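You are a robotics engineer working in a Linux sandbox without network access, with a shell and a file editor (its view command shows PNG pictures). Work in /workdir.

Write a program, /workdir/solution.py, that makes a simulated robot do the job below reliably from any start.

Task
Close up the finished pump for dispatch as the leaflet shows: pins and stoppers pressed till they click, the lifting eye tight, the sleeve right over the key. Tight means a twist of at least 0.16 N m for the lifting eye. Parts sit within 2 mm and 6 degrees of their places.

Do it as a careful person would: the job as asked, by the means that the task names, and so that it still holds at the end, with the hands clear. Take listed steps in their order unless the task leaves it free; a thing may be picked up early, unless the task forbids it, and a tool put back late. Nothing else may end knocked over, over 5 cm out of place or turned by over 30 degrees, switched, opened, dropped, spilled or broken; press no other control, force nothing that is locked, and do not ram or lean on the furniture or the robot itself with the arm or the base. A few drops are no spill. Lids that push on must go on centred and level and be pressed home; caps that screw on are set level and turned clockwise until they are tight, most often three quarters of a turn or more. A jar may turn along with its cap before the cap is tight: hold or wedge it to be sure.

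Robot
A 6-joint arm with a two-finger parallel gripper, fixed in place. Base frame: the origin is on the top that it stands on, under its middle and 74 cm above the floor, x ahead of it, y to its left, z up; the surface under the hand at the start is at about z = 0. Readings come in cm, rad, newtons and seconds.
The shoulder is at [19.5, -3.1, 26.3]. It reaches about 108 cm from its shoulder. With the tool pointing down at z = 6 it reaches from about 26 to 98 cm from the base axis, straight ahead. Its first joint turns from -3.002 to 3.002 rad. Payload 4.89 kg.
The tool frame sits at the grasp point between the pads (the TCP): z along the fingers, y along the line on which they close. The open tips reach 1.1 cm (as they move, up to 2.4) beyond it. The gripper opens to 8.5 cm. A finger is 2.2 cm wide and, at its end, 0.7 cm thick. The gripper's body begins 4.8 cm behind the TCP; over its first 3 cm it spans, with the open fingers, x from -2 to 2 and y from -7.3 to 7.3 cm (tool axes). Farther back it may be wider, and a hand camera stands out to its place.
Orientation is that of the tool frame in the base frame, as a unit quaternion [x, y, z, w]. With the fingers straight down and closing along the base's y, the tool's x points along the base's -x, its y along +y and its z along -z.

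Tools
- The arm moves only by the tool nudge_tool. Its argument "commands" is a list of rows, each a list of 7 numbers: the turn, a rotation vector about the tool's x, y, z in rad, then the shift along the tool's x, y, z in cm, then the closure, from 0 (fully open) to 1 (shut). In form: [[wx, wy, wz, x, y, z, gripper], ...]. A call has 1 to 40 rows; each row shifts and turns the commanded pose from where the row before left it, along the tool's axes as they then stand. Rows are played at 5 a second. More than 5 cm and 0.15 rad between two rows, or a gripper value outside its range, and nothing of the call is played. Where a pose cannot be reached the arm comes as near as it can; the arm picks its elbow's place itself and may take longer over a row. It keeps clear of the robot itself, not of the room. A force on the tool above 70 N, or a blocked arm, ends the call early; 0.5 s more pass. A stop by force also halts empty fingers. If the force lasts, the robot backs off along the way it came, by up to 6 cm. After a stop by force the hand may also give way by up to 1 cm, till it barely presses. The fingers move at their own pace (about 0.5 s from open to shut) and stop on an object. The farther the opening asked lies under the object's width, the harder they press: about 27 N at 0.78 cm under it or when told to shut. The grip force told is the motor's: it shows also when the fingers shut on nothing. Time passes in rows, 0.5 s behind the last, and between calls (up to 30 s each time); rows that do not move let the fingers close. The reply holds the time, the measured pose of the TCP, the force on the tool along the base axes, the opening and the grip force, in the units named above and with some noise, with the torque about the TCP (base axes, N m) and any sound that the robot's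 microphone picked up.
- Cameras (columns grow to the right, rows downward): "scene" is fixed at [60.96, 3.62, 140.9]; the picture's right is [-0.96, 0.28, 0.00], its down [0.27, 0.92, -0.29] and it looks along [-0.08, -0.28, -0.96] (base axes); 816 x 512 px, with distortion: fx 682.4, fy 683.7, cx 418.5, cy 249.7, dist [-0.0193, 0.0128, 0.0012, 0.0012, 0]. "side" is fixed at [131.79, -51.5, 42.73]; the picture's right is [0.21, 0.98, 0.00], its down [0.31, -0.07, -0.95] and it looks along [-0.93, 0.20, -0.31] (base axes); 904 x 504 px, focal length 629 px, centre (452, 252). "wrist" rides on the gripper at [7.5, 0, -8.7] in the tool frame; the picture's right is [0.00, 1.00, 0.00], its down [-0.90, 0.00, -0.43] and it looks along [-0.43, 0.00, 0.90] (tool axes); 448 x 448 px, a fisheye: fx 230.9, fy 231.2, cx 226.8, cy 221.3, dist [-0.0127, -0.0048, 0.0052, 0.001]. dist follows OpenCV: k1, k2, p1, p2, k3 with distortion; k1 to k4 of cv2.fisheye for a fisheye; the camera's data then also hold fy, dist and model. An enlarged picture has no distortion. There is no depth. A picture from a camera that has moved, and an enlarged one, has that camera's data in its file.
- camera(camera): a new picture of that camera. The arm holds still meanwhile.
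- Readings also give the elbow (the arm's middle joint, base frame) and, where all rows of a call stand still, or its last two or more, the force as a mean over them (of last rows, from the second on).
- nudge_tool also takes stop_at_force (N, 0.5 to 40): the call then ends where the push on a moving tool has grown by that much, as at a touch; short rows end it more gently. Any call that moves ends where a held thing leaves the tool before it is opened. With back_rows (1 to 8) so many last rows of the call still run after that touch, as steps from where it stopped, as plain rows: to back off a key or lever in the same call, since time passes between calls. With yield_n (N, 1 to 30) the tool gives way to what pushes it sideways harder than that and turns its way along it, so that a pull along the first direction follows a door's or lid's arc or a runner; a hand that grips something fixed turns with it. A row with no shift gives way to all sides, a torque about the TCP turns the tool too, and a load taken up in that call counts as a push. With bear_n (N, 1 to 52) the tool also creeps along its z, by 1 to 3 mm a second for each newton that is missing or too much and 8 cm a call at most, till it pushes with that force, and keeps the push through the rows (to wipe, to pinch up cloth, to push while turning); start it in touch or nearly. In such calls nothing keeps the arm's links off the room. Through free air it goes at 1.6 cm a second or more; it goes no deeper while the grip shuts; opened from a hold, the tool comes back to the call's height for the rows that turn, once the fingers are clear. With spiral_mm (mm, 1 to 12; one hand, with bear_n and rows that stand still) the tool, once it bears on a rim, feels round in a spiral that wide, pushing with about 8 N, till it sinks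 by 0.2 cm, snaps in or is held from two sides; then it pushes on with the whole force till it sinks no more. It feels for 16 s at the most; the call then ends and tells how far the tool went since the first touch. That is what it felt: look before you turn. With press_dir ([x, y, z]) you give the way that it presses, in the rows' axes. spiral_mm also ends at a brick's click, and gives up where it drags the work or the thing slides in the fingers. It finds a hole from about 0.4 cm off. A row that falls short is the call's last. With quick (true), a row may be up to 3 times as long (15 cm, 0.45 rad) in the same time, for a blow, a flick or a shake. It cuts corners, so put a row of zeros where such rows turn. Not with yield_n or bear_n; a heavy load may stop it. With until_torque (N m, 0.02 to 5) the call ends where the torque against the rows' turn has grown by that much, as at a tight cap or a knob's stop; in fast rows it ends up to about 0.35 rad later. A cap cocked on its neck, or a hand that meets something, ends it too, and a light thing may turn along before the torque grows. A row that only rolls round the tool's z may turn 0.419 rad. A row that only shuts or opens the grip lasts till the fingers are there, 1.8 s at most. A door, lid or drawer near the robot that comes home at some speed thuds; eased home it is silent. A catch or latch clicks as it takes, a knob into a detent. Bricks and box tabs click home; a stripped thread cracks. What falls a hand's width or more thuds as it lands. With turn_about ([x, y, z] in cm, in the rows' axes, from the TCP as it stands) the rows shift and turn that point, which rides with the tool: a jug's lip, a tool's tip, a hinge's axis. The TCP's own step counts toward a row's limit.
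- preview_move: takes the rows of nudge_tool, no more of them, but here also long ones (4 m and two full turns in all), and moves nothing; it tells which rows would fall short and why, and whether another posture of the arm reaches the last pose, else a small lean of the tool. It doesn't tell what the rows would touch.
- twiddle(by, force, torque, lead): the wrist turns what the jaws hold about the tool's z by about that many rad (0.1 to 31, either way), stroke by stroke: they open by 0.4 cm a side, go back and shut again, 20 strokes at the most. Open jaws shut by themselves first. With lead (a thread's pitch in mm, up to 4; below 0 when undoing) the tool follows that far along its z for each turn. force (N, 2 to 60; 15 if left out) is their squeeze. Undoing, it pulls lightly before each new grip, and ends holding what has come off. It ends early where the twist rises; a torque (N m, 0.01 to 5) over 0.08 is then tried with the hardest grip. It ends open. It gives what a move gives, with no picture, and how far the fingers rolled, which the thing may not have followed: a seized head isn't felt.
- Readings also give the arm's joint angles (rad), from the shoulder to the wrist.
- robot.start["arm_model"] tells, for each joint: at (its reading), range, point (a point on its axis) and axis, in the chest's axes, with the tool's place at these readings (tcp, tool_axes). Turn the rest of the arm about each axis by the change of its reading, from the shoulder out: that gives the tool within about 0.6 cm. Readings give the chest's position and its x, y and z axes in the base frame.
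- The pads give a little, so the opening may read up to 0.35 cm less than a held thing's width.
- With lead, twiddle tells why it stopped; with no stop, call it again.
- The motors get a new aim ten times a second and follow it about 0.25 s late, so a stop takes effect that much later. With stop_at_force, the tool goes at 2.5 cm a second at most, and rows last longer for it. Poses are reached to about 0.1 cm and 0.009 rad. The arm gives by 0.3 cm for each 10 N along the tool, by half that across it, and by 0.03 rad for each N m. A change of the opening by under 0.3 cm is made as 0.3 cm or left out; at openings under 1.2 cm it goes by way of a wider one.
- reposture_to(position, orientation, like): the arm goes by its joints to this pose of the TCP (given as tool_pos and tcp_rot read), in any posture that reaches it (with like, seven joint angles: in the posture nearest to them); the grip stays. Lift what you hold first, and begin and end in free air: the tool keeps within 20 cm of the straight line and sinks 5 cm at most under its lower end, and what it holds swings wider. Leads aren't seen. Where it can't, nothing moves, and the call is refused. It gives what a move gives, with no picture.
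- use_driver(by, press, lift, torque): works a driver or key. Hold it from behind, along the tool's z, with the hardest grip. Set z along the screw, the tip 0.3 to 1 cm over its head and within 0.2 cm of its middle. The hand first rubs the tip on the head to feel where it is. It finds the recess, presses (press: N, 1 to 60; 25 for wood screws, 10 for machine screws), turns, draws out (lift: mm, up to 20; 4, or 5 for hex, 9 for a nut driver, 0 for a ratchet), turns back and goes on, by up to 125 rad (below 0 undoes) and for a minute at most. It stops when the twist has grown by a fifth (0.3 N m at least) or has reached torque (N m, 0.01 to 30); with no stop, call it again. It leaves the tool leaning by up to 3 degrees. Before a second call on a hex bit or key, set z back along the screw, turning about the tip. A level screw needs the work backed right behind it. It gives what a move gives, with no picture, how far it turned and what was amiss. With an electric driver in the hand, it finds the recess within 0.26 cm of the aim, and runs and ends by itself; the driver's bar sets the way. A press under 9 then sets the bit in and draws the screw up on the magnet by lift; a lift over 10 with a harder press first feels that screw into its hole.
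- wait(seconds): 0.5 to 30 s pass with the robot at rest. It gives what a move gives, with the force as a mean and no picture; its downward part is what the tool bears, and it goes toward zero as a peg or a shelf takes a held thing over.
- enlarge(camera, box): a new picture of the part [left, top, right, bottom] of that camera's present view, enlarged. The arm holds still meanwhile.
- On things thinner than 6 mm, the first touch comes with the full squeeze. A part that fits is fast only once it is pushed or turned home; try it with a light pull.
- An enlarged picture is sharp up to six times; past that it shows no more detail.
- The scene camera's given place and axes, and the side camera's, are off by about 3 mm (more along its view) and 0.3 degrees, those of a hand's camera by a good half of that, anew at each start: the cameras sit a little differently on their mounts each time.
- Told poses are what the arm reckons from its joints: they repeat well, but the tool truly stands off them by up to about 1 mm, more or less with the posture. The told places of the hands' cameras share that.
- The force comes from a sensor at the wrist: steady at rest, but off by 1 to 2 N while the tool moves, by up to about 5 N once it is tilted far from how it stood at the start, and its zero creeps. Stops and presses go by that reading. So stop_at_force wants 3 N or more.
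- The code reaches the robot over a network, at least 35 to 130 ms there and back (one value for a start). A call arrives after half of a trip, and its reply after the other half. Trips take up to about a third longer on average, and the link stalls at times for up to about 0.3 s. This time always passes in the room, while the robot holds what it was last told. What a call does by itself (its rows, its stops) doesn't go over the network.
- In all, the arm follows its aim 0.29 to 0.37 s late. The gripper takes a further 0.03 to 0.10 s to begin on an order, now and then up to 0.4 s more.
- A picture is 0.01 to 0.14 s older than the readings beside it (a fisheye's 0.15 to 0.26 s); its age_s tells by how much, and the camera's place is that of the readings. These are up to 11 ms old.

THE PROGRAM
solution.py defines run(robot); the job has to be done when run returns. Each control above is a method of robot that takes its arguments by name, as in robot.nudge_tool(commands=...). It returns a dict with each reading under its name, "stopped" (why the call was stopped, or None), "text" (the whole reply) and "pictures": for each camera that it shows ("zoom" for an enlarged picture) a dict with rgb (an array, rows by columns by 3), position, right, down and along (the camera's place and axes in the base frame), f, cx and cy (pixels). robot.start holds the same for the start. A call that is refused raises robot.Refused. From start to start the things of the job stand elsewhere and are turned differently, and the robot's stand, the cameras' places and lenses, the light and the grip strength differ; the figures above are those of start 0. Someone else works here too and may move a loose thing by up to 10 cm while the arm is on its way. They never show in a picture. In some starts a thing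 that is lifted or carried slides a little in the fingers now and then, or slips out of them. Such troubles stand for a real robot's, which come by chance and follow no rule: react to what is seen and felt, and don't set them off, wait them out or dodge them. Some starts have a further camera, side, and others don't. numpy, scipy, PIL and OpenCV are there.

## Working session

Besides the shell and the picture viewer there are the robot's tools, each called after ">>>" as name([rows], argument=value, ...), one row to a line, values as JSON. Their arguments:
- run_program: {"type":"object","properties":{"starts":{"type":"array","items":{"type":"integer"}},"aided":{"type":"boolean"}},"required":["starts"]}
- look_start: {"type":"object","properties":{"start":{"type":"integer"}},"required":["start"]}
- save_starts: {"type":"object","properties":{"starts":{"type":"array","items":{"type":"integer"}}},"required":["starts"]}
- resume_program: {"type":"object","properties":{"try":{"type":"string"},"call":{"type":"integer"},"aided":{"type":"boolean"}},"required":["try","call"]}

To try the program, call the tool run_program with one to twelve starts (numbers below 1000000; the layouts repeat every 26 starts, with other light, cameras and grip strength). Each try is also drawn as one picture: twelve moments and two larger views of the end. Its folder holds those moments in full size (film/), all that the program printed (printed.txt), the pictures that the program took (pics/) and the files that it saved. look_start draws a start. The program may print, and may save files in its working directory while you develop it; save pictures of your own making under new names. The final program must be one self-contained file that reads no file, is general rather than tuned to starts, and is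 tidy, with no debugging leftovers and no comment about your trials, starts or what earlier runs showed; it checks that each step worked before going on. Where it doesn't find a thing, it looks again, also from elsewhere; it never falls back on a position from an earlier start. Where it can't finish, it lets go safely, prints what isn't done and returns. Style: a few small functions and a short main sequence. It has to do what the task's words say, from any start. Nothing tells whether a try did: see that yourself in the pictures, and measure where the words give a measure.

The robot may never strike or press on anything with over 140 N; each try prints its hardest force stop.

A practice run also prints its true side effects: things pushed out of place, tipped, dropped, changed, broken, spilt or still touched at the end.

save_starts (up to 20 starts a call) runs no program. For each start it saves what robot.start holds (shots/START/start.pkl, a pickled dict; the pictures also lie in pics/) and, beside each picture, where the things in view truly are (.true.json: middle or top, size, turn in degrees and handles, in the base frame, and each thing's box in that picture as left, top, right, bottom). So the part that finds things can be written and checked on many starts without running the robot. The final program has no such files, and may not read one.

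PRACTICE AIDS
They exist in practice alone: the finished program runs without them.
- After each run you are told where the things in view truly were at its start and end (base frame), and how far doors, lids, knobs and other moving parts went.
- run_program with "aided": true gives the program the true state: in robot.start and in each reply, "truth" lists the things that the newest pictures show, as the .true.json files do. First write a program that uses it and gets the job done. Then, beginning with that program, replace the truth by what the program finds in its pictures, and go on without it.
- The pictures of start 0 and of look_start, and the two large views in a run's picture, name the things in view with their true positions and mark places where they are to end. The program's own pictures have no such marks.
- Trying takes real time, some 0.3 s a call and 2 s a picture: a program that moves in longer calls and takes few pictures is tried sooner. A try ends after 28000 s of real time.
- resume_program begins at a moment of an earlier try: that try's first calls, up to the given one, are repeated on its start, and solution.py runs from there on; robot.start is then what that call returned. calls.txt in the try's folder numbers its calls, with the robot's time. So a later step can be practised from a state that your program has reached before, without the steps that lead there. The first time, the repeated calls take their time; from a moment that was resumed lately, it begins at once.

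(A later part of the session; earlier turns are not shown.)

```bash
cd /workdir; cat src/c_vision.py src/d_body.py
```

```text
# ---------------------------------------------------------------- fitting outlines to pictures

def blurred(numbers, blur):
    real, imag = (cv2.GaussianBlur(np.float32(p), (0, 0), blur) for p in (numbers.real, numbers.imag))
    return real + 1j * imag


class Picture:
    """An undistorted picture and its camera's pose (x to the right, y down, z ahead)."""

    def __init__(self, shot, camera_pose, screens=()):
        self.pose, self.eye = camera_pose, camera_pose[:3, 3]
        self.focal, self.middle = shot['f'], np.array([shot['cx'], shot['cy']])
        self.rgb = shot['rgb'].astype(np.float32)
        self.size = np.array(self.rgb.shape[1::-1])
        self.screens = list(screens)                  # parts of the robot that hide things
        self.fields = {}

    def project(self, points):
        local = (points - self.eye) @ self.pose[:3, :3]
        return self.middle + self.focal * local[..., :2] / local[..., 2:].clip(1e-3)

    def shows(self, points, border=3):
        pixels = self.project(points)
        return ((pixels > border) & (pixels < self.size - border)).all(-1)

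    def place_of(self, pixels, height):
        """The points at this height that these pixels show."""
        rays = np.c_[(pixels - self.middle) / self.focal, np.ones(len(pixels))] @ self.pose[:3, :3].T
        return self.eye + rays * (height - self.eye[2]) / rays[:, 2:].clip(None, -1e-3)

    def pixels_per_cm(self, place):
        return self.focal / max((place - self.eye) @ self.pose[:3, 2], 1)

    def hidden(self, points, things):
        """Which points lie behind the things or behind the robot's own parts."""
        steps = np.r_[0.1 * 1.45 ** np.arange(8), np.arange(2, 24, 0.7)]
        rays = points[:, None] + unit(self.eye - points)[:, None] * steps[:, None]
        return distances([*things, *self.screens], rays, 0).min(1) < -0.02

    def edge_field(self, blur):
        """For each pixel the edge's direction as a doubled angle, near length 1 where it is clear."""
        blur = 0.8 * 1.2 ** max(0, round(math.log(blur / 0.8, 1.2)))
        if blur not in self.fields:
            smooth = cv2.GaussianBlur(np.log(self.rgb + 20), (0, 0), blur)
            slope = cv2.Sobel(smooth, -1, 1, 0) + 1j * cv2.Sobel(smooth, -1, 0, 1)
            doubled = blurred((slope ** 2).sum(2), 0.6 * blur) * (blur / 8) ** 2
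            faint = max(0.012 ** 2, 4 * np.median(abs(doubled[::4, ::4])))
            self.fields[blur] = np.pad((doubled / (abs(doubled) + faint))[1:-1, 1:-1], 1)
        return self.fields[blur]


def outline(things, picture, screens=(), most=1000):
    """The visible bits of the things' outlines, each as two points close together."""
    bits = []
    for thing in things:
        marks = thing.shape.marks[::1 + len(thing.shape.marks) // most]
        points, along = apply(thing.pose, marks[:, :3]), marks[:, 3:6] @ thing.pose[:3, :3].T
        points += marks[:, 6:] * unit(np.cross(along, picture.eye - points))
        bits.append(np.stack([points - 0.01 * along, points + 0.01 * along], 1))
    bits = np.concatenate(bits)
    return bits[~picture.hidden(bits.mean(1), [*things, *screens])]


def normals_of(pixel_pairs):
    """Each bit's normal in the picture, and how much it counts, foreshortened as it is."""
    along = pixel_pairs[:, 1] - pixel_pairs[:, 0]
    lengths = norm(along, axis=1)
    return unit(along[:, ::-1] * (-1, 1)), lengths / lengths.max(initial=1e-9)


def agreement(bits, picture, edges, offsets=np.zeros((1, 3))):
    """How well the outline, moved by each offset, follows the edges, taking its weakest direction."""
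    normals, weights = normals_of(picture.project(bits))
    pixels = picture.project(bits[:, 0] + offsets[:, None]).clip(0, picture.size - 1).astype(int)
    follows = (edges[pixels[..., 1], pixels[..., 0]] * (normals @ (1, -1j)) ** 2).real
    shares = weights[:, None] * (0.05 + (normals @ spins(12)[:6, :2, 0].T) ** 2)
    return (follows @ shares / (shares.sum(0) + 1)).min(1)


def search(guesses, picture, reach, screens=()):
    """Of these alike things, each slid about by up to reach, the one that fits best."""
    grain = guesses[0].shape.grain
    edges = picture.edge_field(grain * picture.pixels_per_cm(guesses[0].centre))
    offsets, best = grid(reach, 2 * grain), (-1, guesses[0])
    for guess in guesses:
        scores = agreement(outline([guess], picture, screens, 200), picture, edges, offsets)
        if scores.max() > best[0]:
            best = scores.max(), guess.at(pose(offsets[scores.argmax()]) @ guess.pose)
    return best[1]


def nearest_edges(smooth, pixel_pairs, reach):
    """For each bit of outline the clearest edge within reach pixels: place, normal and weight."""
    middles, (normals, weights) = pixel_pairs.mean(1), normals_of(pixel_pairs)
    steps = np.arange(-reach - 1, reach + 1.01, 0.5)
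    path = (middles[:, None] + steps[:, None] * normals[:, None] - 0.5).astype(np.float32)
    colours = cv2.remap(smooth, path, None, cv2.INTER_LINEAR, borderMode=cv2.BORDER_REPLICATE)
    slope = norm(colours[:, 2:] - colours[:, :-2], axis=2)
    left, here, right, steps = slope[:, :-2], slope[:, 1:-1], slope[:, 2:], steps[2:-2]
    peaks = (here >= left) * (here >= right) * here
    best = np.arange(len(peaks)), (peaks * np.exp(-0.7 * (steps / reach) ** 2)).argmax(1)
    between = (left - right)[best] / (2 * (left - 2 * here + right)[best] - 1e-6)
    offsets = steps[best[1]] + 0.5 * between.clip(-1, 1)
    return middles + offsets[:, None] * normals, normals, weights * ((peaks[best] - 2) / 8).clip(0, 1)


def align(things, pictures, pivot, slack, reach, screens=()):
    """Fits the things, as one body, to the pictures, from up to reach away.

    slack holds the likely errors: shift and turn in the pivot's axes, then perhaps shift and
    turn of the camera on its mount.  Returns the things' motion and the camera's.
    """
    slack = np.r_[slack, np.zeros(12 - len(slack))]
    basis = np.diag(slack)[slack > 0]
    views = [(p, outline(things, p, screens)) for p in pictures]
    views = [(p, bits[p.shows(bits[:, 0])], cv2.GaussianBlur(p.rgb, (0, 0), 0.8)) for p, bits in views]
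    views = [view for view in views if len(view[1]) > 5]

    def motions(amounts):
        x = amounts @ basis
        return pivot @ pose(x[:3], x[3:6]) @ inv(pivot), pose(x[6:9], x[9:])

    def drawn(amounts):
        body, mount = motions(amounts)
        return [p.project(apply(p.pose @ inv(p.pose @ mount) @ body, bits)) for p, bits, _ in views]

    amounts = np.zeros(len(basis))
    first = reach * pictures[0].pixels_per_cm(pivot[:3, 3])
    for pixels in np.geomspace(max(first, 2), 2, 6) if views else ():
        found = [nearest_edges(view[2], pairs, pixels) for view, pairs in zip(views, drawn(amounts))]
        places, normals, weights = map(np.concatenate, zip(*found))
        trials = amounts + np.vstack([0 * amounts, 0.01 * np.eye(len(basis))])
        misses = np.array([((np.concatenate(drawn(t)).mean(1) - places) * normals).sum(1) for t in trials])
        slopes, change = (misses[1:] - misses[0]) / 0.01, 0 * amounts
        for sharpness in range(2, 10):
            left = (misses[0] + change @ slopes) / max(0.7, pixels / sharpness)
            weighted = slopes * weights / (1 + left ** 2) ** 2
            change = -np.linalg.solve(weighted @ slopes.T + np.eye(len(basis)),
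                                      weighted @ misses[0] + amounts)
        amounts = amounts + change
    return motions(amounts)


def match(thing, picture, screens=()):
    """How surely the picture shows the thing just where it is taken to be: 0 to 1."""
    blur = 0.4 * thing.shape.grain * picture.pixels_per_cm(thing.centre)
    bits = outline([thing], picture, screens)
    seen = min(1, 1.6 * len(bits) / (len(outline([thing], picture)) + 1))
    return seen * agreement(bits, picture, picture.edge_field(blur))[0]


# ---------------------------------------------------------------- where to try an outline

def tinted(hue, spread):
    """A cue for this hue (0 is red, blue a quarter turn on), against the bench's grey."""
    def cue(picture, scale):
        logs = np.log(cv2.blur(picture.rgb, (3, 3)) + 10)
        red, green, blue = np.moveaxis(logs - np.percentile(logs[::4, ::4], 70, axis=(0, 1)), 2, 0)
        tint = red - green + 1j * (blue - green)
        return (abs(tint) > 0.3) & (abs(np.angle(tint * np.exp(-1j * hue))) < spread)
    return cue


def speck(sign, contrast, level):
    """A cue for what is narrow, and lighter (sign 1) or darker (-1) than the bench round it."""
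    def cue(picture, scale):
        logs = np.log(cv2.GaussianBlur(picture.rgb[..., 0], (0, 0), 0.1 * scale) + 10)
        logs = sign * (logs - np.percentile(logs[::4, ::4], 60))
        disc = cv2.getStructuringElement(cv2.MORPH_ELLIPSE, (int(1.2 * scale) * 2 + 1,) * 2)
        return (cv2.morphologyEx(logs, cv2.MORPH_TOPHAT, disc) > contrast) & (logs > level)
    return cue


RED, ORANGE, YELLOW, BLUE = tinted(0, 0.35), tinted(-0.72, 0.3), tinted(-1.4, 0.35), tinted(2, 0.5)
PALE, DARK = speck(1, 0.08, -0.2), speck(-1, 0.25, 0.2)


def detailed(picture, scale):
    """A cue for where edges of several directions lie close together."""
    edges = picture.edge_field(1)
    return 2 * (cv2.GaussianBlur(abs(edges), (0, 0), 4) - abs(blurred(edges, 4)))


def spots(picture, shape, cue, height):
    """Places where the cue suggests a thing of this shape's size, the likeliest first."""
    scale = picture.pixels_per_cm(picture.place_of(picture.size[None] / 2, height)[0])
    shrink = max(1, shape.radius * scale / 10)
    signs = cv2.resize(np.float32(cue(picture, scale)), None, fx=1 / shrink, fy=1 / shrink,
                       interpolation=cv2.INTER_AREA)
    signs, pixels = cv2.GaussianBlur(signs, (0, 0), 4), []
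    while signs.max() > 0.2:
        pixels.append(cv2.minMaxLoc(signs)[3])
        cv2.circle(signs, pixels[-1], 9, 0, -1)
    return picture.place_of((np.reshape(pixels, (-1, 2)) + 0.5) * shrink, height)


# ---------------------------------------------------------------- the robot's body

SHOULDER = np.array([6.0, 0.0, 26.3])
UPPER_ARM, FOREARM, SIDESTEP, WRIST, HAND = 42.5, 39.2, 13.4, 10.0, 24.2
JOINT_RANGE = np.array([[-2.9, -1.6, 0.16, -1.1, 0.35, -3.0], [2.9, 1.9, 2.8, 4.7, 2.79, 3.0]])
HAND_CAMERA = frame(Y, unit(np.array([-0.43, 0, 0.903])), (7.5, 0, -8.7))
STAND = Thing('stand', Shape(1, plain=[Block(13.75, 17, 0, 6.5, 10, pose((0.75, -4.5, 0))),
                                       rod(11, 0, 10), rod(2.5, 10, 120, at=pose((-10, -16.5, 0)))]),
              pose())


def links(angles):
    """For rows of joint angles: tool poses, the arm's left, and its elbow, knuckle and wrist."""
    q = angles.T[:, :, None]
    out = np.cos(q[0]) * X + np.sin(q[0]) * Y
    left = np.cross(Z, out)

    def lean(angle):
        return np.sin(angle) * out + np.cos(angle) * Z

    elbow = SHOULDER + UPPER_ARM * lean(q[1])
    knuckle = elbow + FOREARM * lean(q[1] + q[2])
    pitch = q[1] + q[2] - q[3]
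    ahead = lean(pitch + PI / 2)
    wrist = knuckle + SIDESTEP * left + WRIST * ahead
    z = np.cos(q[4]) * left - np.sin(q[4]) * lean(pitch)
    x = -np.cos(q[5]) * ahead - np.sin(q[5]) * np.cross(z, ahead)
    tool = np.tile(np.eye(4), (len(z), 1, 1))
    tool[:, :3] = np.stack([x, np.cross(z, x), z, wrist + HAND * z], 2)
    return tool, left, elbow, knuckle, wrist


@np.errstate(invalid='ignore')
def joints(tool):
    """Joint angles for tool poses, in the posture with the elbow up; NaN where out of reach."""
    tool = np.reshape(tool, (-1, 4, 4))
    x, z = tool[:, :3, 0], tool[:, :3, 2]
    wrist = tool[:, :3, 3] - HAND * z - SHOULDER
    base = np.arctan2(wrist[:, 1], wrist[:, 0]) - np.arcsin(SIDESTEP / norm(wrist[:, :2], axis=1))
    out = np.outer(np.cos(base), X) + np.outer(np.sin(base), Y)
    pitch = np.arctan2(-(z * out).sum(1), -z[:, 2])
    ahead = np.cos(pitch)[:, None] * out - np.outer(np.sin(pitch), Z)
    knuckle = wrist - WRIST * ahead
    far, high = (knuckle * out).sum(1), knuckle[:, 2]
    elbow = np.arccos((far ** 2 + high ** 2 - UPPER_ARM ** 2 - FOREARM ** 2) / (2 * UPPER_ARM * FOREARM))
    shoulder = np.arctan2(far, high) - np.angle(UPPER_ARM + FOREARM * np.exp(1j * elbow))
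    sway = np.arccos((z * np.cross(Z, out)).sum(1))
    roll = np.arctan2(-(x * np.cross(z, ahead)).sum(1), -(x * ahead).sum(1))
    return np.column_stack([base, shoulder, elbow, shoulder + elbow - pitch, sway, roll])


def tip_reach(opening):
    """How far the fingertips reach beyond the tool point."""
    return 1.1 + 5.71 * (math.sqrt(1 - (opening / 11.42 - 0.1028) ** 2) - 0.7668)


def hand_balls(opening, held=None):
    """Balls (x, y, z, radius) that cover the hand, and what it holds, in the tool's frame."""
    tip, shut, inner = tip_reach(max(opening - 1, 0)), 1 - opening / 8.5, opening / 2
    knuckle = np.array([6.2 - 0.7 * shut ** 2, 2.35 * shut - 8.75])
    finger = [(x, inner + y, tip - back, 0.02 * (back >= 1)) for x in (-1.1, -0.37, 0.37, 1.1)
              for y, back in ((0, 0), (0.7, 0), (1.35, 0.4), (0, 1), (1.35, 1.3), (0, 2), (1.35, 2.3))]
    finger += [(x, *yz, 1.0) for x in (-0.6, 0.6)
               for yz in np.linspace((inner + 2.5, tip - 5.1), knuckle, 4)]
    finger += [(x, *yz, 0.9) for x in (-1.2, 1.2)
               for yz in np.linspace((inner + 0.8, tip - 4.4), (1.5, -7.7), 3)]
    finger += [(0, 2, -6.8, 2.2), (-4.2, 0.5, -8.6, 1.9), (-4.2, 0.5, -11, 1.9)]
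    body = [(8.2, 0, -9.5, 2.4), (5.5, 0, -11, 2), *((0, 0, -back, 4.4) for back in range(11, 29, 3))]
    load = [(*point, 0.2) for point in apply(held.pose, held.shape.skin)] if held else []
    return np.array([*finger, *(np.array(finger) * (1, -1, 1, 1)), *body, *load])


def fingers(tool, opening):
    """The two fingers as a thing that hides what is behind it."""
    tip = tip_reach(opening)
    blocks = [Block(half_x, thick, 0, tip - 6, tip - back, pose(side * (opening / 2 + thick) * Y))
              for half_x, thick, back in ((1.2, 0.7, -0.05), (2, 1.6, 3.5)) for side in (-1, 1)]
    return Thing('fingers', Shape(1, plain=blocks), tool)


def rod_distances(points, start, end):
    """From points (pose, ball, 3) to one line for each pose."""
    way, offsets = (end - start)[:, None], points - np.reshape(start, (-1, 1, 3))
    share = ((offsets * way).sum(2) / (way ** 2).sum(2)).clip(0, 1)
    return norm(offsets - share[..., None] * way, axis=2)


def gaps(angles, hand, things):
    """For each row of joint angles, each ball's gap to the things, to the bench and to the arm."""
    tool, left, elbow, knuckle, wrist = links(angles)
    bend, side = knuckle + SIDESTEP * left, 13.8 * left
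    outer = np.concatenate([np.linspace(knuckle - left, bend + left, 5, axis=1),
                            np.linspace(bend, wrist, 3, axis=1)[:, 1:]], 1)
    inner = np.concatenate([np.linspace(elbow, knuckle, 9, axis=1)[:, :-1],
                            np.linspace(elbow, SHOULDER + 0 * side, 7, axis=1)[:, :-2] + side[:, None]], 1)
    balls = np.concatenate([apply(tool, hand[:, :3]), outer, inner], 1)
    radii = np.r_[hand[:, 3], [5] * 7, [6] * 13]
    bulky = np.flatnonzero(radii[:-13] > 0.5)
    to_arm = [rod_distances(balls[:, bulky], start, end) - radius for start, end, radius in (
        (SHOULDER - 16 * Z, SHOULDER + 0 * side, 9), (SHOULDER, SHOULDER + 1.09 * side, 9),
        (SHOULDER + side, elbow + side, 7.5))]
    to_forearm = rod_distances(balls[:, bulky], elbow, knuckle) - 6 + 99 * (bulky >= len(hand))
    return (distances(things, balls, 8) - radii, balls[..., 2] - radii,
            np.min([*to_arm, to_forearm], 0) - radii[bulky])


def crowding(tools, hand, things):
    """For each tool pose, how awkward it is for the arm; infinite where it can't be taken."""
    angles = joints(tools)
    spare = np.minimum(angles - JOINT_RANGE[0], JOINT_RANGE[1] - angles)
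    fit = np.flatnonzero((spare > 0).all(1))
    cost = np.full(len(angles), np.inf)
    if len(fit):
        to_things, to_bench, to_arm = gaps(angles[fit], hand, things)
        clear = (to_things.min(1) > 0) & (to_bench.min(1) > 0) & (to_arm.min(1) > 0)
        bulk = np.r_[hand[:, 3].clip(0, 1), np.ones(to_things.shape[1] - len(hand))]
        cost[fit] = np.where(clear, 0, np.inf) + (
            np.exp(-to_things.clip(0) / 0.35) @ bulk ** 0.5 + np.exp(-to_bench.clip(0) / 0.35) @ bulk
            + 3 * np.exp(-to_arm.min(1).clip(0) / 1.5) + np.exp(-spare[fit] / 0.12).sum(1))
    return cost.reshape(np.shape(tools)[:-2])


# ---------------------------------------------------------------- paths

def raised(tool, up, back=0.0):
    return pose(up * Z) @ tool @ pose(-back * Z)


def sweep(start, end):
    """Joint angles from start to end, about a row of commands apart."""
    tools = links(np.linspace(start, end, 9))[0]
    steps = [max(norm(b[:3, 3] - a[:3, 3]) / 4.4, norm(turn_between(a, b)) / 0.135)
             for a, b in zip(tools, tools[1:])]
    return np.linspace(start, end, math.ceil(8 * max(steps)) + 2)


def stopovers(start, goal):
    """Joint angles through which a path may lead: above and behind its ends, and high up."""
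    ends = joints([start, goal])
    between = links(np.linspace(*ends, 5))[0]
    tools = [raised(tool, up, back) for tool in (start, goal)
             for up, back in ((4, 0), (0, 6), (9, 0), (9, 9), (16, 0), (0, 16), (28, 0))]
    tools += [raised(tool, up) for tool in between[1:4] for up in (7, 14, 24)]
    aloft = [(q[0], shoulder, 1.65 - shoulder, 1.65, PI / 2, q[5])
             for q in np.linspace(*ends, 3) for shoulder in (0.0, 0.3)]
    angles = np.vstack([joints(tools), aloft])
    return np.vstack([ends, angles[((angles > JOINT_RANGE[0]) & (angles < JOINT_RANGE[1])).all(1)]])


def route(start, goal, hand, things):
    """Tool poses that lead from start to goal clear of everything."""
    nodes = stopovers(start, goal)
    if np.isnan(nodes).any():
        raise Setback('a place is out of reach')
    spare = np.column_stack([gap.min(1) for gap in gaps(nodes, hand, things)])
    needed = np.minimum((2, 5, 2), spare[:2].min(0) - 0.15)
    nodes = nodes[(spare > needed).all(1)]
    lengths = 0.1 + norm((nodes[:, None] - nodes) * (1.3, 1.5, 1, 0.6, 0.6, 0.3), axis=2)
    checked = set()
    while True:
        before, order = shortest_path(lengths, indices=0, return_predecessors=True)[1], [1]
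        if before[1] < 0:
            raise Setback('there is no clear way')
        while order[0]:
            order.insert(0, before[order[0]])
        legs = list(zip(order, order[1:]))
        if checked.issuperset(legs):
            return [tool for a, b in legs for tool in links(sweep(nodes[a], nodes[b]))[0]]
        for a, b in set(legs) - checked:
            angles = np.linspace(nodes[a], nodes[b], 2 * len(sweep(nodes[a], nodes[b])))
            if all(gap.min() > least for gap, least in zip(gaps(angles, hand, things), needed)):
                checked.add((a, b))
            else:
                lengths[a, b] = lengths[b, a] = 0
```

```bash
cd /workdir; cat src/e_arm.py src/f_parts.py src/g_plan.py
```

```text
# ---------------------------------------------------------------- working the robot

class Arm:
    """The robot's controls, with its last readings and the corrections for its cameras."""

    def __init__(self, robot):
        self.robot, self.closure, self.held = robot, 0.0, None      # held: a thing in the tool's frame
        self.mount_error, self.scene_error, self.clicks = pose(), pose(), 0
        self.note(robot.start)
        self.aim = self.pose                                        # the commanded pose

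    def note(self, reply):
        self.pose = pose(reply['tool_pos'], Rotation.from_quat(reply['tcp_rot']).as_rotvec())
        self.force = np.array(reply.get('mean force', reply['ft_force']))
        self.torque, self.opening = np.array(reply['torque']), reply['gripper_width']
        self.stopped, self.text = reply.get('stopped'), reply.get('text', '')
        self.clicks += 'snap' in self.text or 'click' in self.text

    def send(self, rows, **options):
        commands = [[*map(float, row), self.closure] for row in rows]
        self.note(self.robot.nudge_tool(commands=commands, **options))

    def play(self, tools, step=4.6, **options):
        """Goes through these poses; returns whether it got through them all."""
        rows, here = [], frame(self.aim[:3, 0], self.aim[:3, 2], self.pose[:3, 3])
        for tool in tools:
            turn, shift = turn_between(here, tool), tool[:3, 3] - here[:3, 3]
            count = max(1, math.ceil(max(norm(turn) / 0.145, norm(shift) / step)))
            rows += [[*turn / count, *shift @ (here @ pose(turn=turn * i / count))[:3, :3] / count]
                     for i in range(count)]
            self.aim = here = tool
        for first in range(0, len(rows), 39):
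            self.send([*rows[first:first + 39], np.zeros(6)], **options)
            if self.stopped or 'out of reach' in self.text:
                self.aim = self.pose
                return False
        return True

    def move(self, *tools):
        if not self.play(tools):
            raise Setback(f'the arm was stopped: {self.stopped or "out of reach"}')

    def settle(self, tool):
        """Goes to this pose, and corrects once if it is missed."""
        self.move(tool)
        if norm(tool[:3, 3] - self.pose[:3, 3]) > 0.04:
            self.move(tool)

    def travel(self, goal, things):
        self.move(*route(self.pose, goal, hand_balls(self.opening, self.held), things))

    def feel(self, goal, force, step=0.1):
        """Goes straight on until the push has grown by force; returns how far it is from the goal."""
        way = unit(goal[:3, 3] - self.pose[:3, 3])
        self.play([goal], step, stop_at_force=force)
        return (goal[:3, 3] - self.pose[:3, 3]) @ way

    def grip(self, opening):
        self.closure = float(np.clip(1 - opening / 8.5, 0, 1))
        self.send([np.zeros(6)])

    def enlarge(self, camera, middle, half_height):
        size = np.array(self.robot.start['pictures'][camera]['rgb'].shape[1::-1])
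        half = size / 2 * np.clip(2 * half_height / size[1], 1 / 6, 1)
        middle = np.clip(middle, half, size - half)
        box = [*map(float, middle - half), *map(float, middle + half)]
        shot = self.robot.enlarge(camera=camera, box=box)['pictures']['zoom']
        return shot, frame(shot['right'], shot['along'], shot['position'])

    def scene_picture(self, place=np.zeros(3), reach=1000):
        """A picture from the scene camera of what lies within reach of place."""
        lens = self.robot.start['pictures']['scene']
        whole = Picture(lens, self.scene_error @ frame(lens['right'], lens['along'], lens['position']))
        shot, told = self.enlarge('scene', whole.project(place), reach * whole.pixels_per_cm(place))
        return Picture(shot, self.scene_error @ told)

    def hand_picture(self, place, reach):
        """A picture from the hand's camera of what lies within reach of place."""
        lens = self.robot.start['pictures']['wrist']
        way = apply(inv(self.pose @ HAND_CAMERA), place[None])[0]
        middle = (lens['cx'], lens['cy']) + lens['f'] * unit(way[:2]) * math.acos(unit(way)[2])
        shot, told = self.enlarge('wrist', middle, lens['f'] * min(0.8, math.atan(reach / norm(way))))
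        return Picture(shot, told @ self.mount_error, [fingers(self.pose, self.opening)])


# ---------------------------------------------------------------- how the parts lie and are handled

@dataclass(eq=False)
class Hold:
    """A way to take a part: the point between the pads and the lines along which they may close."""
    height: float                 # of that point, on the part's z
    axes: list
    width: float
    bite: float                   # how far the pads reach down past that point
    soft: bool = False
    firm: bool = True             # false if it only serves to bring the part within better reach


@dataclass
class Kind:
    cue: callable                 # what gives it away in a picture
    sure: float                   # the least match that counts as a sighting
    rests: list                   # turns in which it can lie on the bench
    fold: int = 1                 # how often it looks the same in a turn about its z
    holds: list = ()
    perches: list = ()            # (holder, place) where it may stand ready
    entry: float = 0.0            # how deep it goes into its seat
    caught: float = 0.0           # within this distance from home it has passed the seat's rim
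    rim: float = 0.0              # how high the seat's surroundings stand
    short: tuple = (0, 0)         # how far from home it may be let go: least, most
    push: float = 0.0             # the force with which the fingers set it in


ROUND = 24
UPRIGHT, LYING, UPTURNED = 0 * Y, PI / 2 * Y, PI * Y
ALL_ROUND = list(spins(ROUND)[:, :3, 1])


def slanted(axes, degrees):
    """These axes, raised and lowered toward the part's z."""
    angle = math.radians(degrees)
    return [math.cos(angle) * axis + side * math.sin(angle) * Z for axis in axes for side in (-1, 1)]


def seal_kind(width, perch):
    return Kind(DARK, 0.7, [UPRIGHT], ROUND, [Hold(0.25, ALL_ROUND, width, 0.25, soft=True)],
                [('rest', (perch, 0, 1.4))], entry=0.5, rim=0.5, short=(0.5, 0.75))


COVER = Kind(RED, 0.65, [UPRIGHT], 2, [Hold(1.4, ALL_ROUND, 2, 0.65)], entry=0.8, caught=0.3, push=8)
KINDS = {
    'rest': Kind(BLUE, 0.5, [UPRIGHT]),
    'rack': Kind(BLUE, 0.5, [UPRIGHT]),
    'large cover': COVER,
    'small cover': COVER,
    'sleeve': Kind(ORANGE, 0.55, [LYING], 8,
                   [Hold(3.15, ALL_ROUND[::3], 5, 1), Hold(3.15, [Z, -Z], 6.3, 0.5, firm=False)],
                   entry=5.9, caught=0.5, push=8),
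    'stopper': Kind(YELLOW, 0.55, [UPRIGHT, LYING, UPTURNED], ROUND, [Hold(0.8, ALL_ROUND, 1.96, 0.55)],
                    entry=0.8, caught=0.62, short=(0, 0.45), push=10),
    'eye': Kind(PALE, 0.42, [math.radians(102) * Y], 2,
                [Hold(3.3, [X, -X], 0.88, 1), Hold(2.2, [Y, -Y], 3.8, 0.6),
                 Hold(2.2, slanted([Y, -Y], 25), 3.8, 0.6, firm=False),
                 Hold(1.4, [Z, -Z, *slanted([Y, -Y], 70)], 5.3, 0.6, firm=False)],
                [('rack', (5.7, 0, 2.2))], entry=1.3, caught=1.15, short=(0.8, 1)),
    'pin': Kind(PALE, 0.42, [LYING], ROUND,
                [Hold(0.65, ALL_ROUND, 1.4, 0.5), Hold(0.6, slanted(ALL_ROUND, 22), 1.6, 0.5, firm=False),
                 Hold(-0.2, [Z, -Z, *slanted(ALL_ROUND, 70)], 2.85, 0.5, firm=False)],
                [('rack', (*hole, 2.1)) for hole in RACK_HOLES], entry=1.6, caught=0.95, short=(0, 0.8), push=10),
    'large seal': seal_kind(4.8, -5.2),
    'small seal': seal_kind(3.4, 1.2),
    'key': Kind(DARK, 0.55, [UPRIGHT, PI / 2 * X], 2, [Hold(0.7, [Y, -Y], 1, 0.2), Hold(0.7, [X, -X], 4, 0.3)],
                [('rest', (6.2, 0, 1.4))], entry=0.45, caught=0.2, rim=0.4, short=(0, 0.1), push=10),
}


def resting(name, turn):
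    """The pose of a part that lies on the bench, turned so, with its middle over the origin."""
    shape, turned = SHAPES[name], pose(turn=turn)
    middle = apply(turned, shape.centre[None])[0]
    return pose((-middle[0], -middle[1], -apply(turned, shape.corners)[:, 2].min())) @ turned


@dataclass(eq=False)
class Seat:
    """Where a part belongs, in the pump's frame, and in how many turns about z it fits there."""
    name: str
    pose: np.ndarray
    fold: int


SEATS = [
    Seat('large seal', pose((LARGE_PORT, 0, TOP - 0.5)), ROUND),
    Seat('small seal', pose((SMALL_PORT, 0, TOP - 0.5)), ROUND),
    Seat('large cover', pose((LARGE_PORT, 0, TOP)), 2),
    Seat('small cover', pose((SMALL_PORT, 0, TOP)), 2),
    *(Seat('pin', pose((*hole, TOP + 0.5)), ROUND) for hole in PIN_HOLES),
    *(Seat('stopper', pose((*hole, TOP - 0.1)), ROUND) for hole in STOPPER_HOLES),
    Seat('eye', pose((BOSS, 0, TOP)), ROUND),
    Seat('key', pose((KEYWAY, 0, 7.25)), 2),
    Seat('sleeve', pose((-9.95, 0, 6.2), -PI / 2 * Y), 8),
]


# ---------------------------------------------------------------- choosing grasps

TILTS = np.radians([0, 15, -15, 30, -30, 38, -38, 45, -45, 53, -53, 60, -60])
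LEVEL = 0.22                      # how far from level the fingers may close
PLAY = 0.9                        # how much wider than a part the fingers open
SQUEEZE = 0.8                     # and how much narrower they are told to shut
LOOKOUT = 2.0                     # how far before its seat a part is looked at


@dataclass
class Plan:
    """How to take a part, and the pose to bring it to."""
    hold: Hold
    grip: np.ndarray              # the tool in the part's frame
    goal: np.ndarray
    cost: float
    seated: bool                  # false if the part is only laid down for a better grasp


def grasps(part, holds):
    """Every (hold, tool pose) that closes level on the part, with the pads just deep enough."""
    for hold, tilt in itertools.product(holds, TILTS):
        point = apply(part.pose, hold.height * Z[None])[0]
        sin, cos = math.sin(abs(tilt)), math.cos(tilt)
        behind = hold.bite * sin / cos
        before = min(hold.bite * cos / max(sin, 1e-6), 2.2 / cos - behind)
        axes = np.array(hold.axes) @ part.pose[:3, :3].T
        for axis in axes:
            if abs(axis[2]) < min(LEVEL, abs(axes[:, 2]).min() + 0.05):
                across = unit(axis * (1, 1, 0))
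                ahead = math.copysign(1, tilt) * np.cross(across, Z)
                z = sin * ahead - cos * Z
                tip = point - hold.bite * Z - (before - behind) / 2 * ahead + 1.1 * (cos * ahead + sin * Z)
                yield hold, frame(np.cross(across, z), z, tip - tip_reach(hold.width) * z)


def hover(tool):
    return raised(tool, 3, 4)


def pad_corners(tool, width):
    return apply(tool, np.array([(x, 0, tip_reach(width)) for x in (-1.1, 1.1)]))


def shortfall(name, hold, grip):
    """How far from home the part stands when the pads come down to its seat's rim."""
    kind = KINDS[name]
    return max(kind.short[0], kind.rim + 0.1 - pad_corners(grip, hold.width)[:, 2].min())


def sight_cost(tools, place, things):
    """A cost for each tool pose whose camera can't see the place."""
    eyes = (tools @ HAND_CAMERA)[:, None, :3, 3]
    rays = place + unit(eyes - place) * np.arange(3, 20, 0.8)[:, None]
    return 3.0 * (distances(things, rays, 1).min(1) < 0.9)


def visit_cost(tools, hold, place, things, more=()):
    """The cost of coming to each tool pose with the fingers open, and of leaving it."""
    hand = hand_balls(hold.width + PLAY)
    cost = crowding(tools, hand, things) + 0.8 * np.arccos(-tools[:, 2, 2].clip(-1, 1)) ** 2
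    for station in (hover(tools), raised(tools, 1, 1.3), raised(tools, 3), *more):
        open_ = np.isfinite(cost)
        cost[open_] += 0.2 * crowding(station[open_], hand, things)
    return cost + sight_cost(hover(tools), place, things)


def ranked_grasps(part, holds, things, shunned):
    """The grasps that can be taken as (cost, hold, grip), the cheapest first."""
    ranked = []
    for hold, group in itertools.groupby(grasps(part, holds), lambda grasp: grasp[0]):
        tools = np.array([tool for _, tool in group])
        costs = visit_cost(tools, hold, part.centre, things)
        for bad in shunned:
            costs += 6 * np.exp(-norm(tools - bad, axis=(1, 2)) / 0.7)
        ranked += [(cost, hold, inv(part.pose) @ tool) for cost, tool in zip(costs, tools) if cost < np.inf]
    return sorted(ranked, key=lambda grasp: grasp[0])


def best_way_in(name, hold, grip, goals, things):
    """Of the part's alike poses in its seat, the cheapest for this grip: (cost, pose)."""
    kind, short = KINDS[name], shortfall(name, hold, grip)
    if short > kind.short[1] + 1e-6:
        return np.inf, None
    ends, midway, before = (goals @ pose(out * Z) @ grip
                            for out in (short, kind.entry / 2 + 1, kind.entry + LOOKOUT))
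    costs = visit_cost(ends, hold, goals[0, :3, 3], things, [midway, before]) + 0.5 * short
    return costs.min(), goals[costs.argmin()]


def direct_plan(part, goals, things, shunned=()):
    """The cheapest way to carry the part straight into its seat, if there is one."""
    best, holds = None, [hold for hold in KINDS[part.name].holds if hold.firm]
    for cost, hold, grip in ranked_grasps(part, holds, things, shunned)[:40]:
        if best and cost >= best.cost - 0.3:
            break
        more, goal = best_way_in(part.name, hold, grip, goals, things)
        if cost + more < (best.cost if best else np.inf):
            best = Plan(hold, grip, goal, cost + more, True)
    return best


def ways_down(name, hold, grip, spots, things):
    """Poses in which a held part can be laid on the bench, as (cost, pose), the cheapest first."""
    kind = KINDS[name]
    lies = [resting(name, turn) @ spin for turn in kind.rests for spin in spins(kind.fold if turn.any() else 1)]
    lies = [lie for lie in lies if abs((lie @ grip)[2, 1]) < LEVEL and (lie @ grip)[2, 2] < -0.45]
    ways = []
    for spot, lie in itertools.product(spots, lies):
        drop = max(0, 0.1 - pad_corners(lie @ grip, hold.width)[:, 2].min())
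        if drop < 0.7:
            goals = pose(spot) @ spins(12) @ lie
            ways += zip(visit_cost(raised(goals @ grip, drop), hold, spot + Z, things) + 2 * drop, goals)
    return sorted((way for way in ways if way[0] < np.inf), key=lambda way: way[0])


def detour_plan(part, goals, things, spots, shunned=()):
    """A way to lay the part down elsewhere, so that it can be carried to its seat from there."""
    plans = []
    for cost, hold, grip in ranked_grasps(part, KINDS[part.name].holds, things, shunned)[:12]:
        for more, lie in ways_down(part.name, hold, grip, spots, things)[:20:2]:
            onward = direct_plan(part.at(lie), goals, things)
            plans += [Plan(hold, grip, lie, 3 + cost + more + onward.cost, False)] if onward else []
        if plans:
            return min(plans, key=lambda plan: plan.cost)
    return None
```

```bash
cd /workdir; cat src/h_find.py src/i_skills.py
```

```text
# ---------------------------------------------------------------- finding things

WANTED = ['rest', 'rack', *(seat.name for seat in SEATS)]
WORK_AREA = 55                    # how far from the pump things are looked for


@dataclass
class Bench:
    """What is known to stand on the bench."""
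    pump: Thing
    fixed: list = field(default_factory=list)
    loose: list = field(default_factory=list)
    fitted: list = field(default_factory=list)        # parts in their seats, in the pump's frame
    ground: list = field(default_factory=list)        # places where the bench has borne something

    def assembly(self):
        return [self.pump, *(part.at(self.pump.pose @ part.pose) for part in self.fitted)]

    def things(self, but=None):
        return [STAND, *self.assembly(), *self.fixed, *(t for t in self.loose if t is not but)]

    def lacks(self, name):
        return sum(thing.name == name for thing in self.loose + self.fitted) < WANTED.count(name)

    def is_free(self, place):
        parts = [thing for thing in self.loose if KINDS[thing.name].holds]
        return all(norm(part.centre - place) > min(2.5, 0.7 * part.shape.radius) for part in parts)


def best_of(guesses, picture, reach, screens=()):
    """The best of these guesses, slid and turned on its support to fit the picture: (match, thing)."""
    thing = search(guesses, picture, reach, screens)
    near = 3 * thing.shape.grain
    motion = align([thing], [picture], pose(thing.centre), [near, near, 0.01, 0, 0, 0.1], near, screens)[0]
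    thing = thing.at(motion @ thing.pose)
    return match(thing, picture, screens), thing


def bearing(place):
    return math.atan2(place[1] - SHOULDER[1], place[0] - SHOULDER[0])


def stand_by(arm, angle, things):
    """Takes the hand high up, toward this bearing."""
    arm.travel(links(np.array([[np.clip(angle, -1.8, 1.8), 0, 1.5, 1.5, PI / 2, 0]]))[0][0], things)


def find_pump(arm):
    shape, ahead = SHAPES['pump'], bearing(arm.pose[:3, 3])
    for swing in (0, 1, -1):
        if swing:
            stand_by(arm, ahead + swing, [STAND])
        picture = arm.scene_picture()
        for spot in spots(picture, shape, detailed, TOP)[:25]:
            guesses = [Thing('pump', shape, pose(spot * (1, 1, 0)) @ spin) for spin in spins(90)]
            score, pump = best_of(guesses, picture, 9)
            if score > 0.45:
                return pump
    raise Setback('the pump is not in sight')


def viewpoints(place, back, things, tilts=(0, 0.4, -0.4, 0.8)):
    """Tool poses that point at the place from so far back, and the cost of each."""
    tools = np.array([pose(place) @ spins(12) @ pose(turn=(PI + tilt) * Y) @ pose(-back * Z) for tilt in tilts])
    tools = tools.reshape(-1, 4, 4)
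    costs = crowding(tools, hand_balls(8.5), things) + crowding(raised(tools, -3), hand_balls(8.5), things)
    return tools, costs + sight_cost(tools, place, things) + 2 + 2 * tools[:, 2, 2]


def calibrate(arm, bench):
    """Looks at the pump from several sides, which tells its pose and how both cameras sit."""
    pictures, taken, rough = [], [], bench.pump
    for x, back, tilts in ((2, 20, [0]), (SMALL_PORT, 9, [0]), (LARGE_PORT, 9, [0]), (SMALL_PORT, 10, [0.5, -0.5]),
                           (LARGE_PORT, 10, [0.5, -0.5]), (BOSS, 8, [0])):
        place = apply(rough.pose, np.array([(x, 0, TOP)]))[0]
        tools, costs = viewpoints(place, back, bench.things(), tilts)
        for old in taken:
            costs += 2 * np.exp(-norm(tools[:, :3, :3] - old[:3, :3], axis=(1, 2)) ** 2)
        if costs.min() < np.inf:
            taken.append(tools[costs.argmin()])
            arm.travel(taken[-1], bench.things())
            pictures.append(arm.hand_picture(place, 0.45 * back + 4))
    score, pump = best_of([rough], pictures[0], 2.5)
    if score < 0.35:
        raise Setback('the pump is not where the scene camera shows it')
    slack = [0.5, 0.5, 0.05, 0.001, 0.001, 0.02, 0.2, 0.2, 0.2, 0.005, 0.005, 0.005]
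    motion, arm.mount_error = align([pump], pictures, pump.pose @ pose(TOP * Z), slack, 0.7)
    bench.pump = pump.at(motion @ pump.pose)
    arm.scene_error = bench.pump.pose @ inv(rough.pose)


def find_leaflet(pump, picture):
    """The leaflet, which stands alongside the pump, or None."""
    guesses = [Thing('leaflet', SHAPES['leaflet'], pump.pose @ side @ pose((x, y, 0), turn * Z))
               for side in spins(2) for x in (-12, -4, 4, 12) for y in (18, 26, 34, 42)
               for turn in np.linspace(-0.48, 0.48, 17)]
    return best_of(guesses, picture, 5.5)


def find_bins(bench, picture):
    """Boxes round the tall blue things."""
    ticks = np.arange(-90, 90)
    cells = np.stack(np.meshgrid(ticks, ticks, [0]), -1)[:, :, 0]
    ground = apply(bench.pump.pose, cells)
    blue = cv2.morphologyEx(BLUE(picture, 1).astype(np.uint8), cv2.MORPH_CLOSE, np.ones((7, 7)))
    tall = np.min([cv2.remap(blue, picture.project(ground + z * Z).astype(np.float32), None,
                             cv2.INTER_NEAREST, borderMode=cv2.BORDER_REPLICATE) for z in (1, 12)], 0)
    tall *= picture.shows(ground + Z) & (distances([bench.pump, *bench.loose], ground + Z, 4) > 3)
    for x, y, wide, deep, area in cv2.connectedComponentsWithStats(tall)[2][1:]:
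        if area > 50:
            shape = Shape(1, plain=[Block(wide / 2 + 1, deep / 2 + 1, 1, 0, 14)])
            yield Thing('bin', shape, bench.pump.pose @ pose(cells[y, x] + (wide / 2, deep / 2, 0)))


def turned_about(thing):
    """The thing, turned on the spot in each way that looks different."""
    fold = KINDS[thing.name].fold if abs(thing.pose[2, 2]) > 0.99 else 1
    count = 2 * math.ceil(thing.shape.radius / thing.shape.grain)
    ways = spins(count)[:1 if fold == ROUND else count // fold]
    return [thing.at(pose(thing.centre) @ way @ pose(-thing.centre) @ thing.pose) for way in ways]


def sightings(name, picture, bench):
    """Where things of this name seem to be, as (match, thing): on their holders, then on the bench."""
    kind, shape, known = KINDS[name], SHAPES[name], bench.things()
    perched = [Thing(name, shape, holder.pose @ pose(place))
               for holder in bench.loose for holder_name, place in kind.perches if holder.name == holder_name]
    yield [best_of(turned_about(thing), picture, 0.4, known) for thing in perched]
    places = spots(picture, shape, kind.cue, 1)
    places = places[~picture.hidden(places * (1, 1, 0.2), known)]
    yield [best_of([guess for turn in kind.rests for guess in turned_about(
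        Thing(name, shape, pose(place * (1, 1, 0)) @ resting(name, turn)))], picture, 0.7 * shape.radius, known)
        for place in places if norm(place - bench.pump.centre) < WORK_AREA and bench.is_free(place)]


def confirm(rough, picture, bench):
    """Adds the thing to the bench if this closer picture bears it out, either way round."""
    known, guesses = bench.things(), turned_about(rough)
    thing = best_of(guesses, picture, 0.6, known)[1]
    flipped = thing.at(pose(thing.centre, PI * Z) @ pose(-thing.centre) @ thing.pose)
    score, thing = max((best_of([way], picture, 0, known) for way in (thing, flipped)), key=lambda s: s[0])
    note('confirm', thing.name, score, thing.centre, thing=thing)  #DEV
    if score > KINDS[thing.name].sure:
        bench.loose.append(thing)
        bench.ground.append(thing.centre[:2])


def views(arm, bench):
    """Ever more views of the bench as (camera, place, reach): the scene camera's, then the hand's."""
    places = apply(bench.pump.pose, np.array(sorted(grid(WORK_AREA, 24), key=lambda p: abs(p) @ (1, 3, 0))))
    for side in (1.3, -1.3):
        stand_by(arm, bearing(bench.pump.centre) + side, bench.things())
        yield arm.scene_picture, places[0], 1000
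        yield from [(arm.scene_picture, thing.centre, thing.shape.radius + 1)
                    for thing in bench.loose if not KINDS[thing.name].holds]
        yield from [(arm.scene_picture, place, 20) for place in places]
    for place in places:
        tools, costs = viewpoints(place, 26, bench.things())
        if costs.min() < np.inf:
            arm.travel(tools[costs.argmin()], bench.things())
            yield arm.hand_picture, place, 17


def survey(arm, bench):
    """Finds the holders, and all the parts that aren't fitted yet, afresh."""
    bench.loose = []
    for camera, place, reach in views(arm, bench):
        picture = camera(place, reach)
        for name in KINDS:
            sharp = SHAPES[name].grain * picture.pixels_per_cm(place) > 0.6
            batches = sightings(name, picture, bench)
            while sharp and bench.lacks(name) and (batch := next(batches, None)) is not None:
                for score, rough in sorted(batch, key=lambda sighting: -sighting[0]):
                    if score > 0.75 * KINDS[name].sure and bench.lacks(name) and bench.is_free(rough.centre):
                        confirm(rough, camera(rough.centre, rough.shape.radius + 1), bench)
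        if not any(map(bench.lacks, KINDS)):
            return


def take_stock(arm):
    """Learns where everything stands."""
    bench = Bench(find_pump(arm))
    sighted = []
    for side in (1.3, -1.3):
        stand_by(arm, bearing(bench.pump.centre) + side, bench.things())
        picture = arm.scene_picture()
        sighted.append((*find_leaflet(bench.pump, picture), picture))
        if sighted[-1][0] > 0.4:
            break
    score, leaflet, picture = max(sighted, key=lambda sighting: sighting[0])
    note('leaflet', score, leaflet.pose[:3, 3], thing=leaflet)  #DEV
    bench.fixed = [leaflet]
    calibrate(arm, bench)
    leaflet.pose = arm.scene_error @ leaflet.pose
    note('pump', bench.pump.pose[:3, 3], arm.mount_error[:3, 3], pump=bench.pump, mount=arm.mount_error, scene=arm.scene_error)  #DEV
    survey(arm, bench)
    bench.fixed += find_bins(bench, picture)
    return bench


# ---------------------------------------------------------------- handling the parts

def free_spots(bench, part):
    """A few places on the bench, within easy reach, with much room round them."""
    places = apply(bench.pump.pose, grid(WORK_AREA, 2)) * (1, 1, 0)
    hull = cv2.convexHull(np.float32(bench.ground))
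    inside = np.array([cv2.pointPolygonTest(hull, (x, y), True) for x, y, _ in places])
    room = np.minimum(distances(bench.things(but=part), places + 0.3 * Z, 10), inside + part.shape.radius + 2)
    merit = room - 0.25 * (abs(norm((places - SHOULDER)[:, :2], axis=1) - 60) - 12).clip(0)
    merit[(room < part.shape.radius + 1) | (inside < 0)] = -np.inf
    chosen = []
    while merit.max() > -np.inf and len(chosen) < 4:
        chosen.append(places[merit.argmax()])
        merit[norm(places - chosen[-1], axis=1) < 8] = -np.inf
    return chosen


def choose(bench, seat, shunned):
    """The part that is easiest to bring to this seat, and the plan for it."""
    goals = bench.pump.pose @ seat.pose @ spins(seat.fold)
    parts = [part for part in bench.loose if part.name == seat.name]
    options = [(part, direct_plan(part, goals, bench.things(but=part), shunned)) for part in parts]
    if not any(plan and plan.cost < 7 for _, plan in options):
        options += [(part, detour_plan(part, goals, bench.things(but=part), free_spots(bench, part), shunned))
                    for part in parts]
    options = [(part, plan) for part, plan in options if plan]
    if not options:
        raise Setback(f'no {seat.name} is to be had')
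    return min(options, key=lambda option: option[1].cost)


def pick_up(arm, bench, part, plan):
    hold = plan.hold
    arm.grip(hold.width + PLAY)
    arm.travel(hover(part.pose @ plan.grip), bench.things())
    picture = arm.hand_picture(part.centre, part.shape.radius + 1.2)
    score, seen = best_of([part], picture, 0.6, bench.things(but=part))
    note('hover', part.name, score, seen.centre - part.centre, thing=seen, tool=arm.pose, w=arm.opening)  #DEV
    if score < 0.8 * KINDS[part.name].sure:
        raise Setback(f'the {part.name} is not where it was')
    part.pose = seen.pose
    tool = part.pose @ plan.grip
    arm.settle(raised(tool, 0.8, 1))
    if arm.feel(tool, 5, 0.2) > 0.2:
        raise Setback(f'the fingers met something beside the {part.name}')
    arm.grip(hold.width - SQUEEZE)
    note('gripped', arm.opening, hold.width, (inv(tool) @ arm.pose)[:3, 3])  #DEV
    if not is_holding(arm, hold):
        raise Setback(f'the fingers missed the {part.name}')
    arm.held = part.at(inv(arm.pose) @ part.pose)
    arm.held.pose[1, 3] = inv(plan.grip)[1, 3]
    bench.loose.remove(part)
    arm.move(raised(arm.pose, 3.5))


def is_holding(arm, hold):
    return hold.soft or abs(arm.opening - hold.width) < 0.4


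def let_go(arm, hold):
    """Opens the fingers and draws back; returns the part that was held."""
    part, arm.held = arm.held.at(arm.pose @ arm.held.pose), None
    arm.grip(hold.width + PLAY)
    arm.move(raised(arm.pose, 1, 1.3), hover(arm.pose))
    return part


def lay_down(arm, bench, hold, lie):
    tool = lie @ inv(arm.held.pose)
    tool = raised(tool, max(0, 0.1 - pad_corners(tool, hold.width)[:, 2].min()))
    arm.travel(raised(tool, 3), bench.things())
    if not is_holding(arm, hold):
        raise Setback(f'the {arm.held.name} slipped out')
    arm.move(raised(tool, 1))
    arm.feel(tool, 4)
    bench.loose.append(let_go(arm, hold).at(lie))


def seat_in_view(bench, picture, place, screens):
    """The pump's pose as this picture shows it near the place."""
    slack = [0.1, 0.1, 0.1, 0.002, 0.002, 0.005]
    return align(bench.assembly(), [picture], pose(place), slack, 0.3, screens)[0] @ bench.pump.pose


def line_up(arm, bench, hold, goal):
    """Looks at the held part before its seat: corrects its pose in the hand and returns the seat's."""
    part = arm.held.at(arm.pose @ arm.held.pose)
    picture = arm.hand_picture((part.centre + goal[:3, 3]) / 2, part.shape.radius + 3)
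    pump_pose = seat_in_view(bench, picture, goal[:3, 3], [part])
    pads = arm.pose @ pose((tip_reach(hold.width) - 0.5) * Z)
    motion = align([part], [picture], pads, [0.2, 0.03, 0.1, 0.02, 0.1, 0.04], 0.35, bench.assembly())[0]
    part.pose = motion @ part.pose
    score = match(part, picture, bench.assembly())
    note('line', part.name, score, 'hand', (inv(pads) @ motion @ pads)[:3, 3], turn_between(pads, motion @ pads), 'pump', (pump_pose @ inv(bench.pump.pose) @ goal)[:3, 3] - goal[:3, 3], thing=part, pump=pump_pose, tool=arm.pose, w=arm.opening)  #DEV
    if not is_holding(arm, hold) or score < 0.3:
        raise Setback(f'the {part.name} slipped in the fingers')
    arm.held.pose = inv(arm.pose) @ part.pose
    return pump_pose @ inv(bench.pump.pose) @ goal


def set_in(arm, bench, hold, goal):
    """Brings the held part into its seat, as far as the fingers can take it."""
    kind = KINDS[arm.held.name]

    def tool_at(out):
        return goal @ pose(out * Z) @ inv(arm.held.pose)

    arm.travel(tool_at(kind.entry + LOOKOUT), bench.things())
    for _ in range(3):
        goal = line_up(arm, bench, hold, goal)
        short = shortfall(arm.held.name, hold, inv(arm.held.pose))
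        arm.settle(tool_at(kind.entry + 0.4))
        out = short + arm.feel(tool_at(short), 4)
        note('in', out, short, arm.force, arm.stopped, (inv(goal) @ arm.pose @ arm.held.pose)[:3, 3])  #DEV
        if out < max(kind.caught, short + 0.15):
            if kind.push:
                out = short - 0.4 + arm.feel(tool_at(short - 0.4), kind.push)
                note('push', out, arm.force, arm.stopped, arm.clicks)  #DEV
            return
        arm.move(tool_at(kind.entry + 0.8))
    raise Setback(f'the {arm.held.name} does not go in')


def press(arm, bench, part):
    """Presses a pin or a stopper with the shut fingertips until it clicks."""
    top = apply(part.pose, part.shape.corners.max(0) * Z[None])[0]
    tools, _ = viewpoints(top, tip_reach(0), bench.things(), [0])
    costs = crowding(raised(tools, 0.1), hand_balls(0), bench.things())
    tool = tools[np.argmin(costs + 0.2 * norm(tools - arm.pose, axis=(1, 2)))]
    arm.grip(0)
    arm.travel(raised(tool, 3), [*bench.things(), part])
    arm.settle(raised(tool, 1.4))
    out = arm.feel(raised(tool, -1.2), 26) - 1.2
    note('press', out, arm.force, arm.stopped, arm.clicks)  #DEV
    arm.move(raised(tool, 2), hover(tool))


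def screw_in(arm, bench, eye):
    """Turns the eye, half a turn at a time, until it is tight."""
    hold = KINDS['eye'].holds[0]
    picture = arm.hand_picture(eye.centre, eye.shape.radius + 1.5)
    score, eye = best_of(turned_about(eye), picture, 0.3, bench.assembly())
    note('eye', score, eye.pose[:3, 3], thing=eye, tool=arm.pose, w=arm.opening)  #DEV
    if score < 0.3:
        raise Setback('the eye does not stand in its hole')
    tools = np.array([tool for _, tool in grasps(eye, [hold]) if tool[2, 2] < -0.99])
    tool = tools[joints(tools)[:, 5].argmin()]
    arm.grip(5.2)
    arm.travel(raised(tool, 4), [*bench.things(), eye])
    for _ in range(24):
        arm.settle(tool)
        arm.grip(0)
        arm.send([(0, 0, PI / 39, 0, 0, 0)] * 39, bear_n=3, until_torque=0.25)
        arm.aim, tight = arm.pose, arm.stopped
        note('stroke', arm.pose[:3, 3], arm.opening, arm.force, arm.torque, arm.text[-200:] if tight else '')  #DEV
        tool = raised(tool, arm.pose[2, 3] - tool[2, 3])
        arm.grip(5.2)
        if tight:
            arm.move(hover(arm.pose))
            return
        arm.move(tool @ pose(turn=PI / 2 * Z))
    raise Setback('the eye does not get tight')


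def inspect(arm, bench, part):
    """Checks that the part sits where it belongs, and notes it as fitted."""
    picture = arm.hand_picture(part.centre, part.shape.radius + 2.5)
    pump_pose = seat_in_view(bench, picture, part.pose[:3, 3], [part])
    part.pose = pump_pose @ inv(bench.pump.pose) @ part.pose
    motion = align([part], [picture], part.pose, [0.1, 0.1, 0.1, 0.03, 0.03, 0.03], 0.3, bench.assembly())[0]
    seen = part.at(motion @ part.pose)
    score = match(seen, picture, bench.assembly())
    note('inspect', part.name, score, (inv(part.pose) @ seen.pose)[:3, 3], turn_between(part.pose, seen.pose), thing=seen, pump=pump_pose, tool=arm.pose, w=arm.opening)  #DEV
    bench.fitted.append(seen.at(inv(pump_pose) @ seen.pose))


def fit(arm, bench, seat):
    """Fills one seat, trying anew where something goes wrong."""
    shunned = []
    for _ in range(8):
        part, plan = choose(bench, seat, shunned)
        note('PLAN', seat.name, plan.cost, plan.seated, part.centre, 'tilts', np.degrees(np.arccos(-np.array([(part.pose @ plan.grip)[2, 2], (plan.goal @ plan.grip)[2, 2]]).clip(-1, 1))).round())  #DEV
        pick_up(arm, bench, part, plan)
        if not plan.seated:
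            lay_down(arm, bench, plan.hold, plan.goal)
            continue
        clicks = arm.clicks
        set_in(arm, bench, plan.hold, plan.goal)
        left = let_go(arm, plan.hold)
        part.pose = plan.goal
        if seat.name in ('pin', 'stopper') and arm.clicks == clicks:
            press(arm, bench, part)
        if seat.name == 'eye':
            screw_in(arm, bench, left)
        return inspect(arm, bench, part)


def run(robot):
    arm = Arm(robot)
    bench = take_stock(arm)
    for seat in SEATS:
        fit(arm, bench, seat)
    stand_by(arm, bearing(bench.pump.centre) + 1, bench.things())
```

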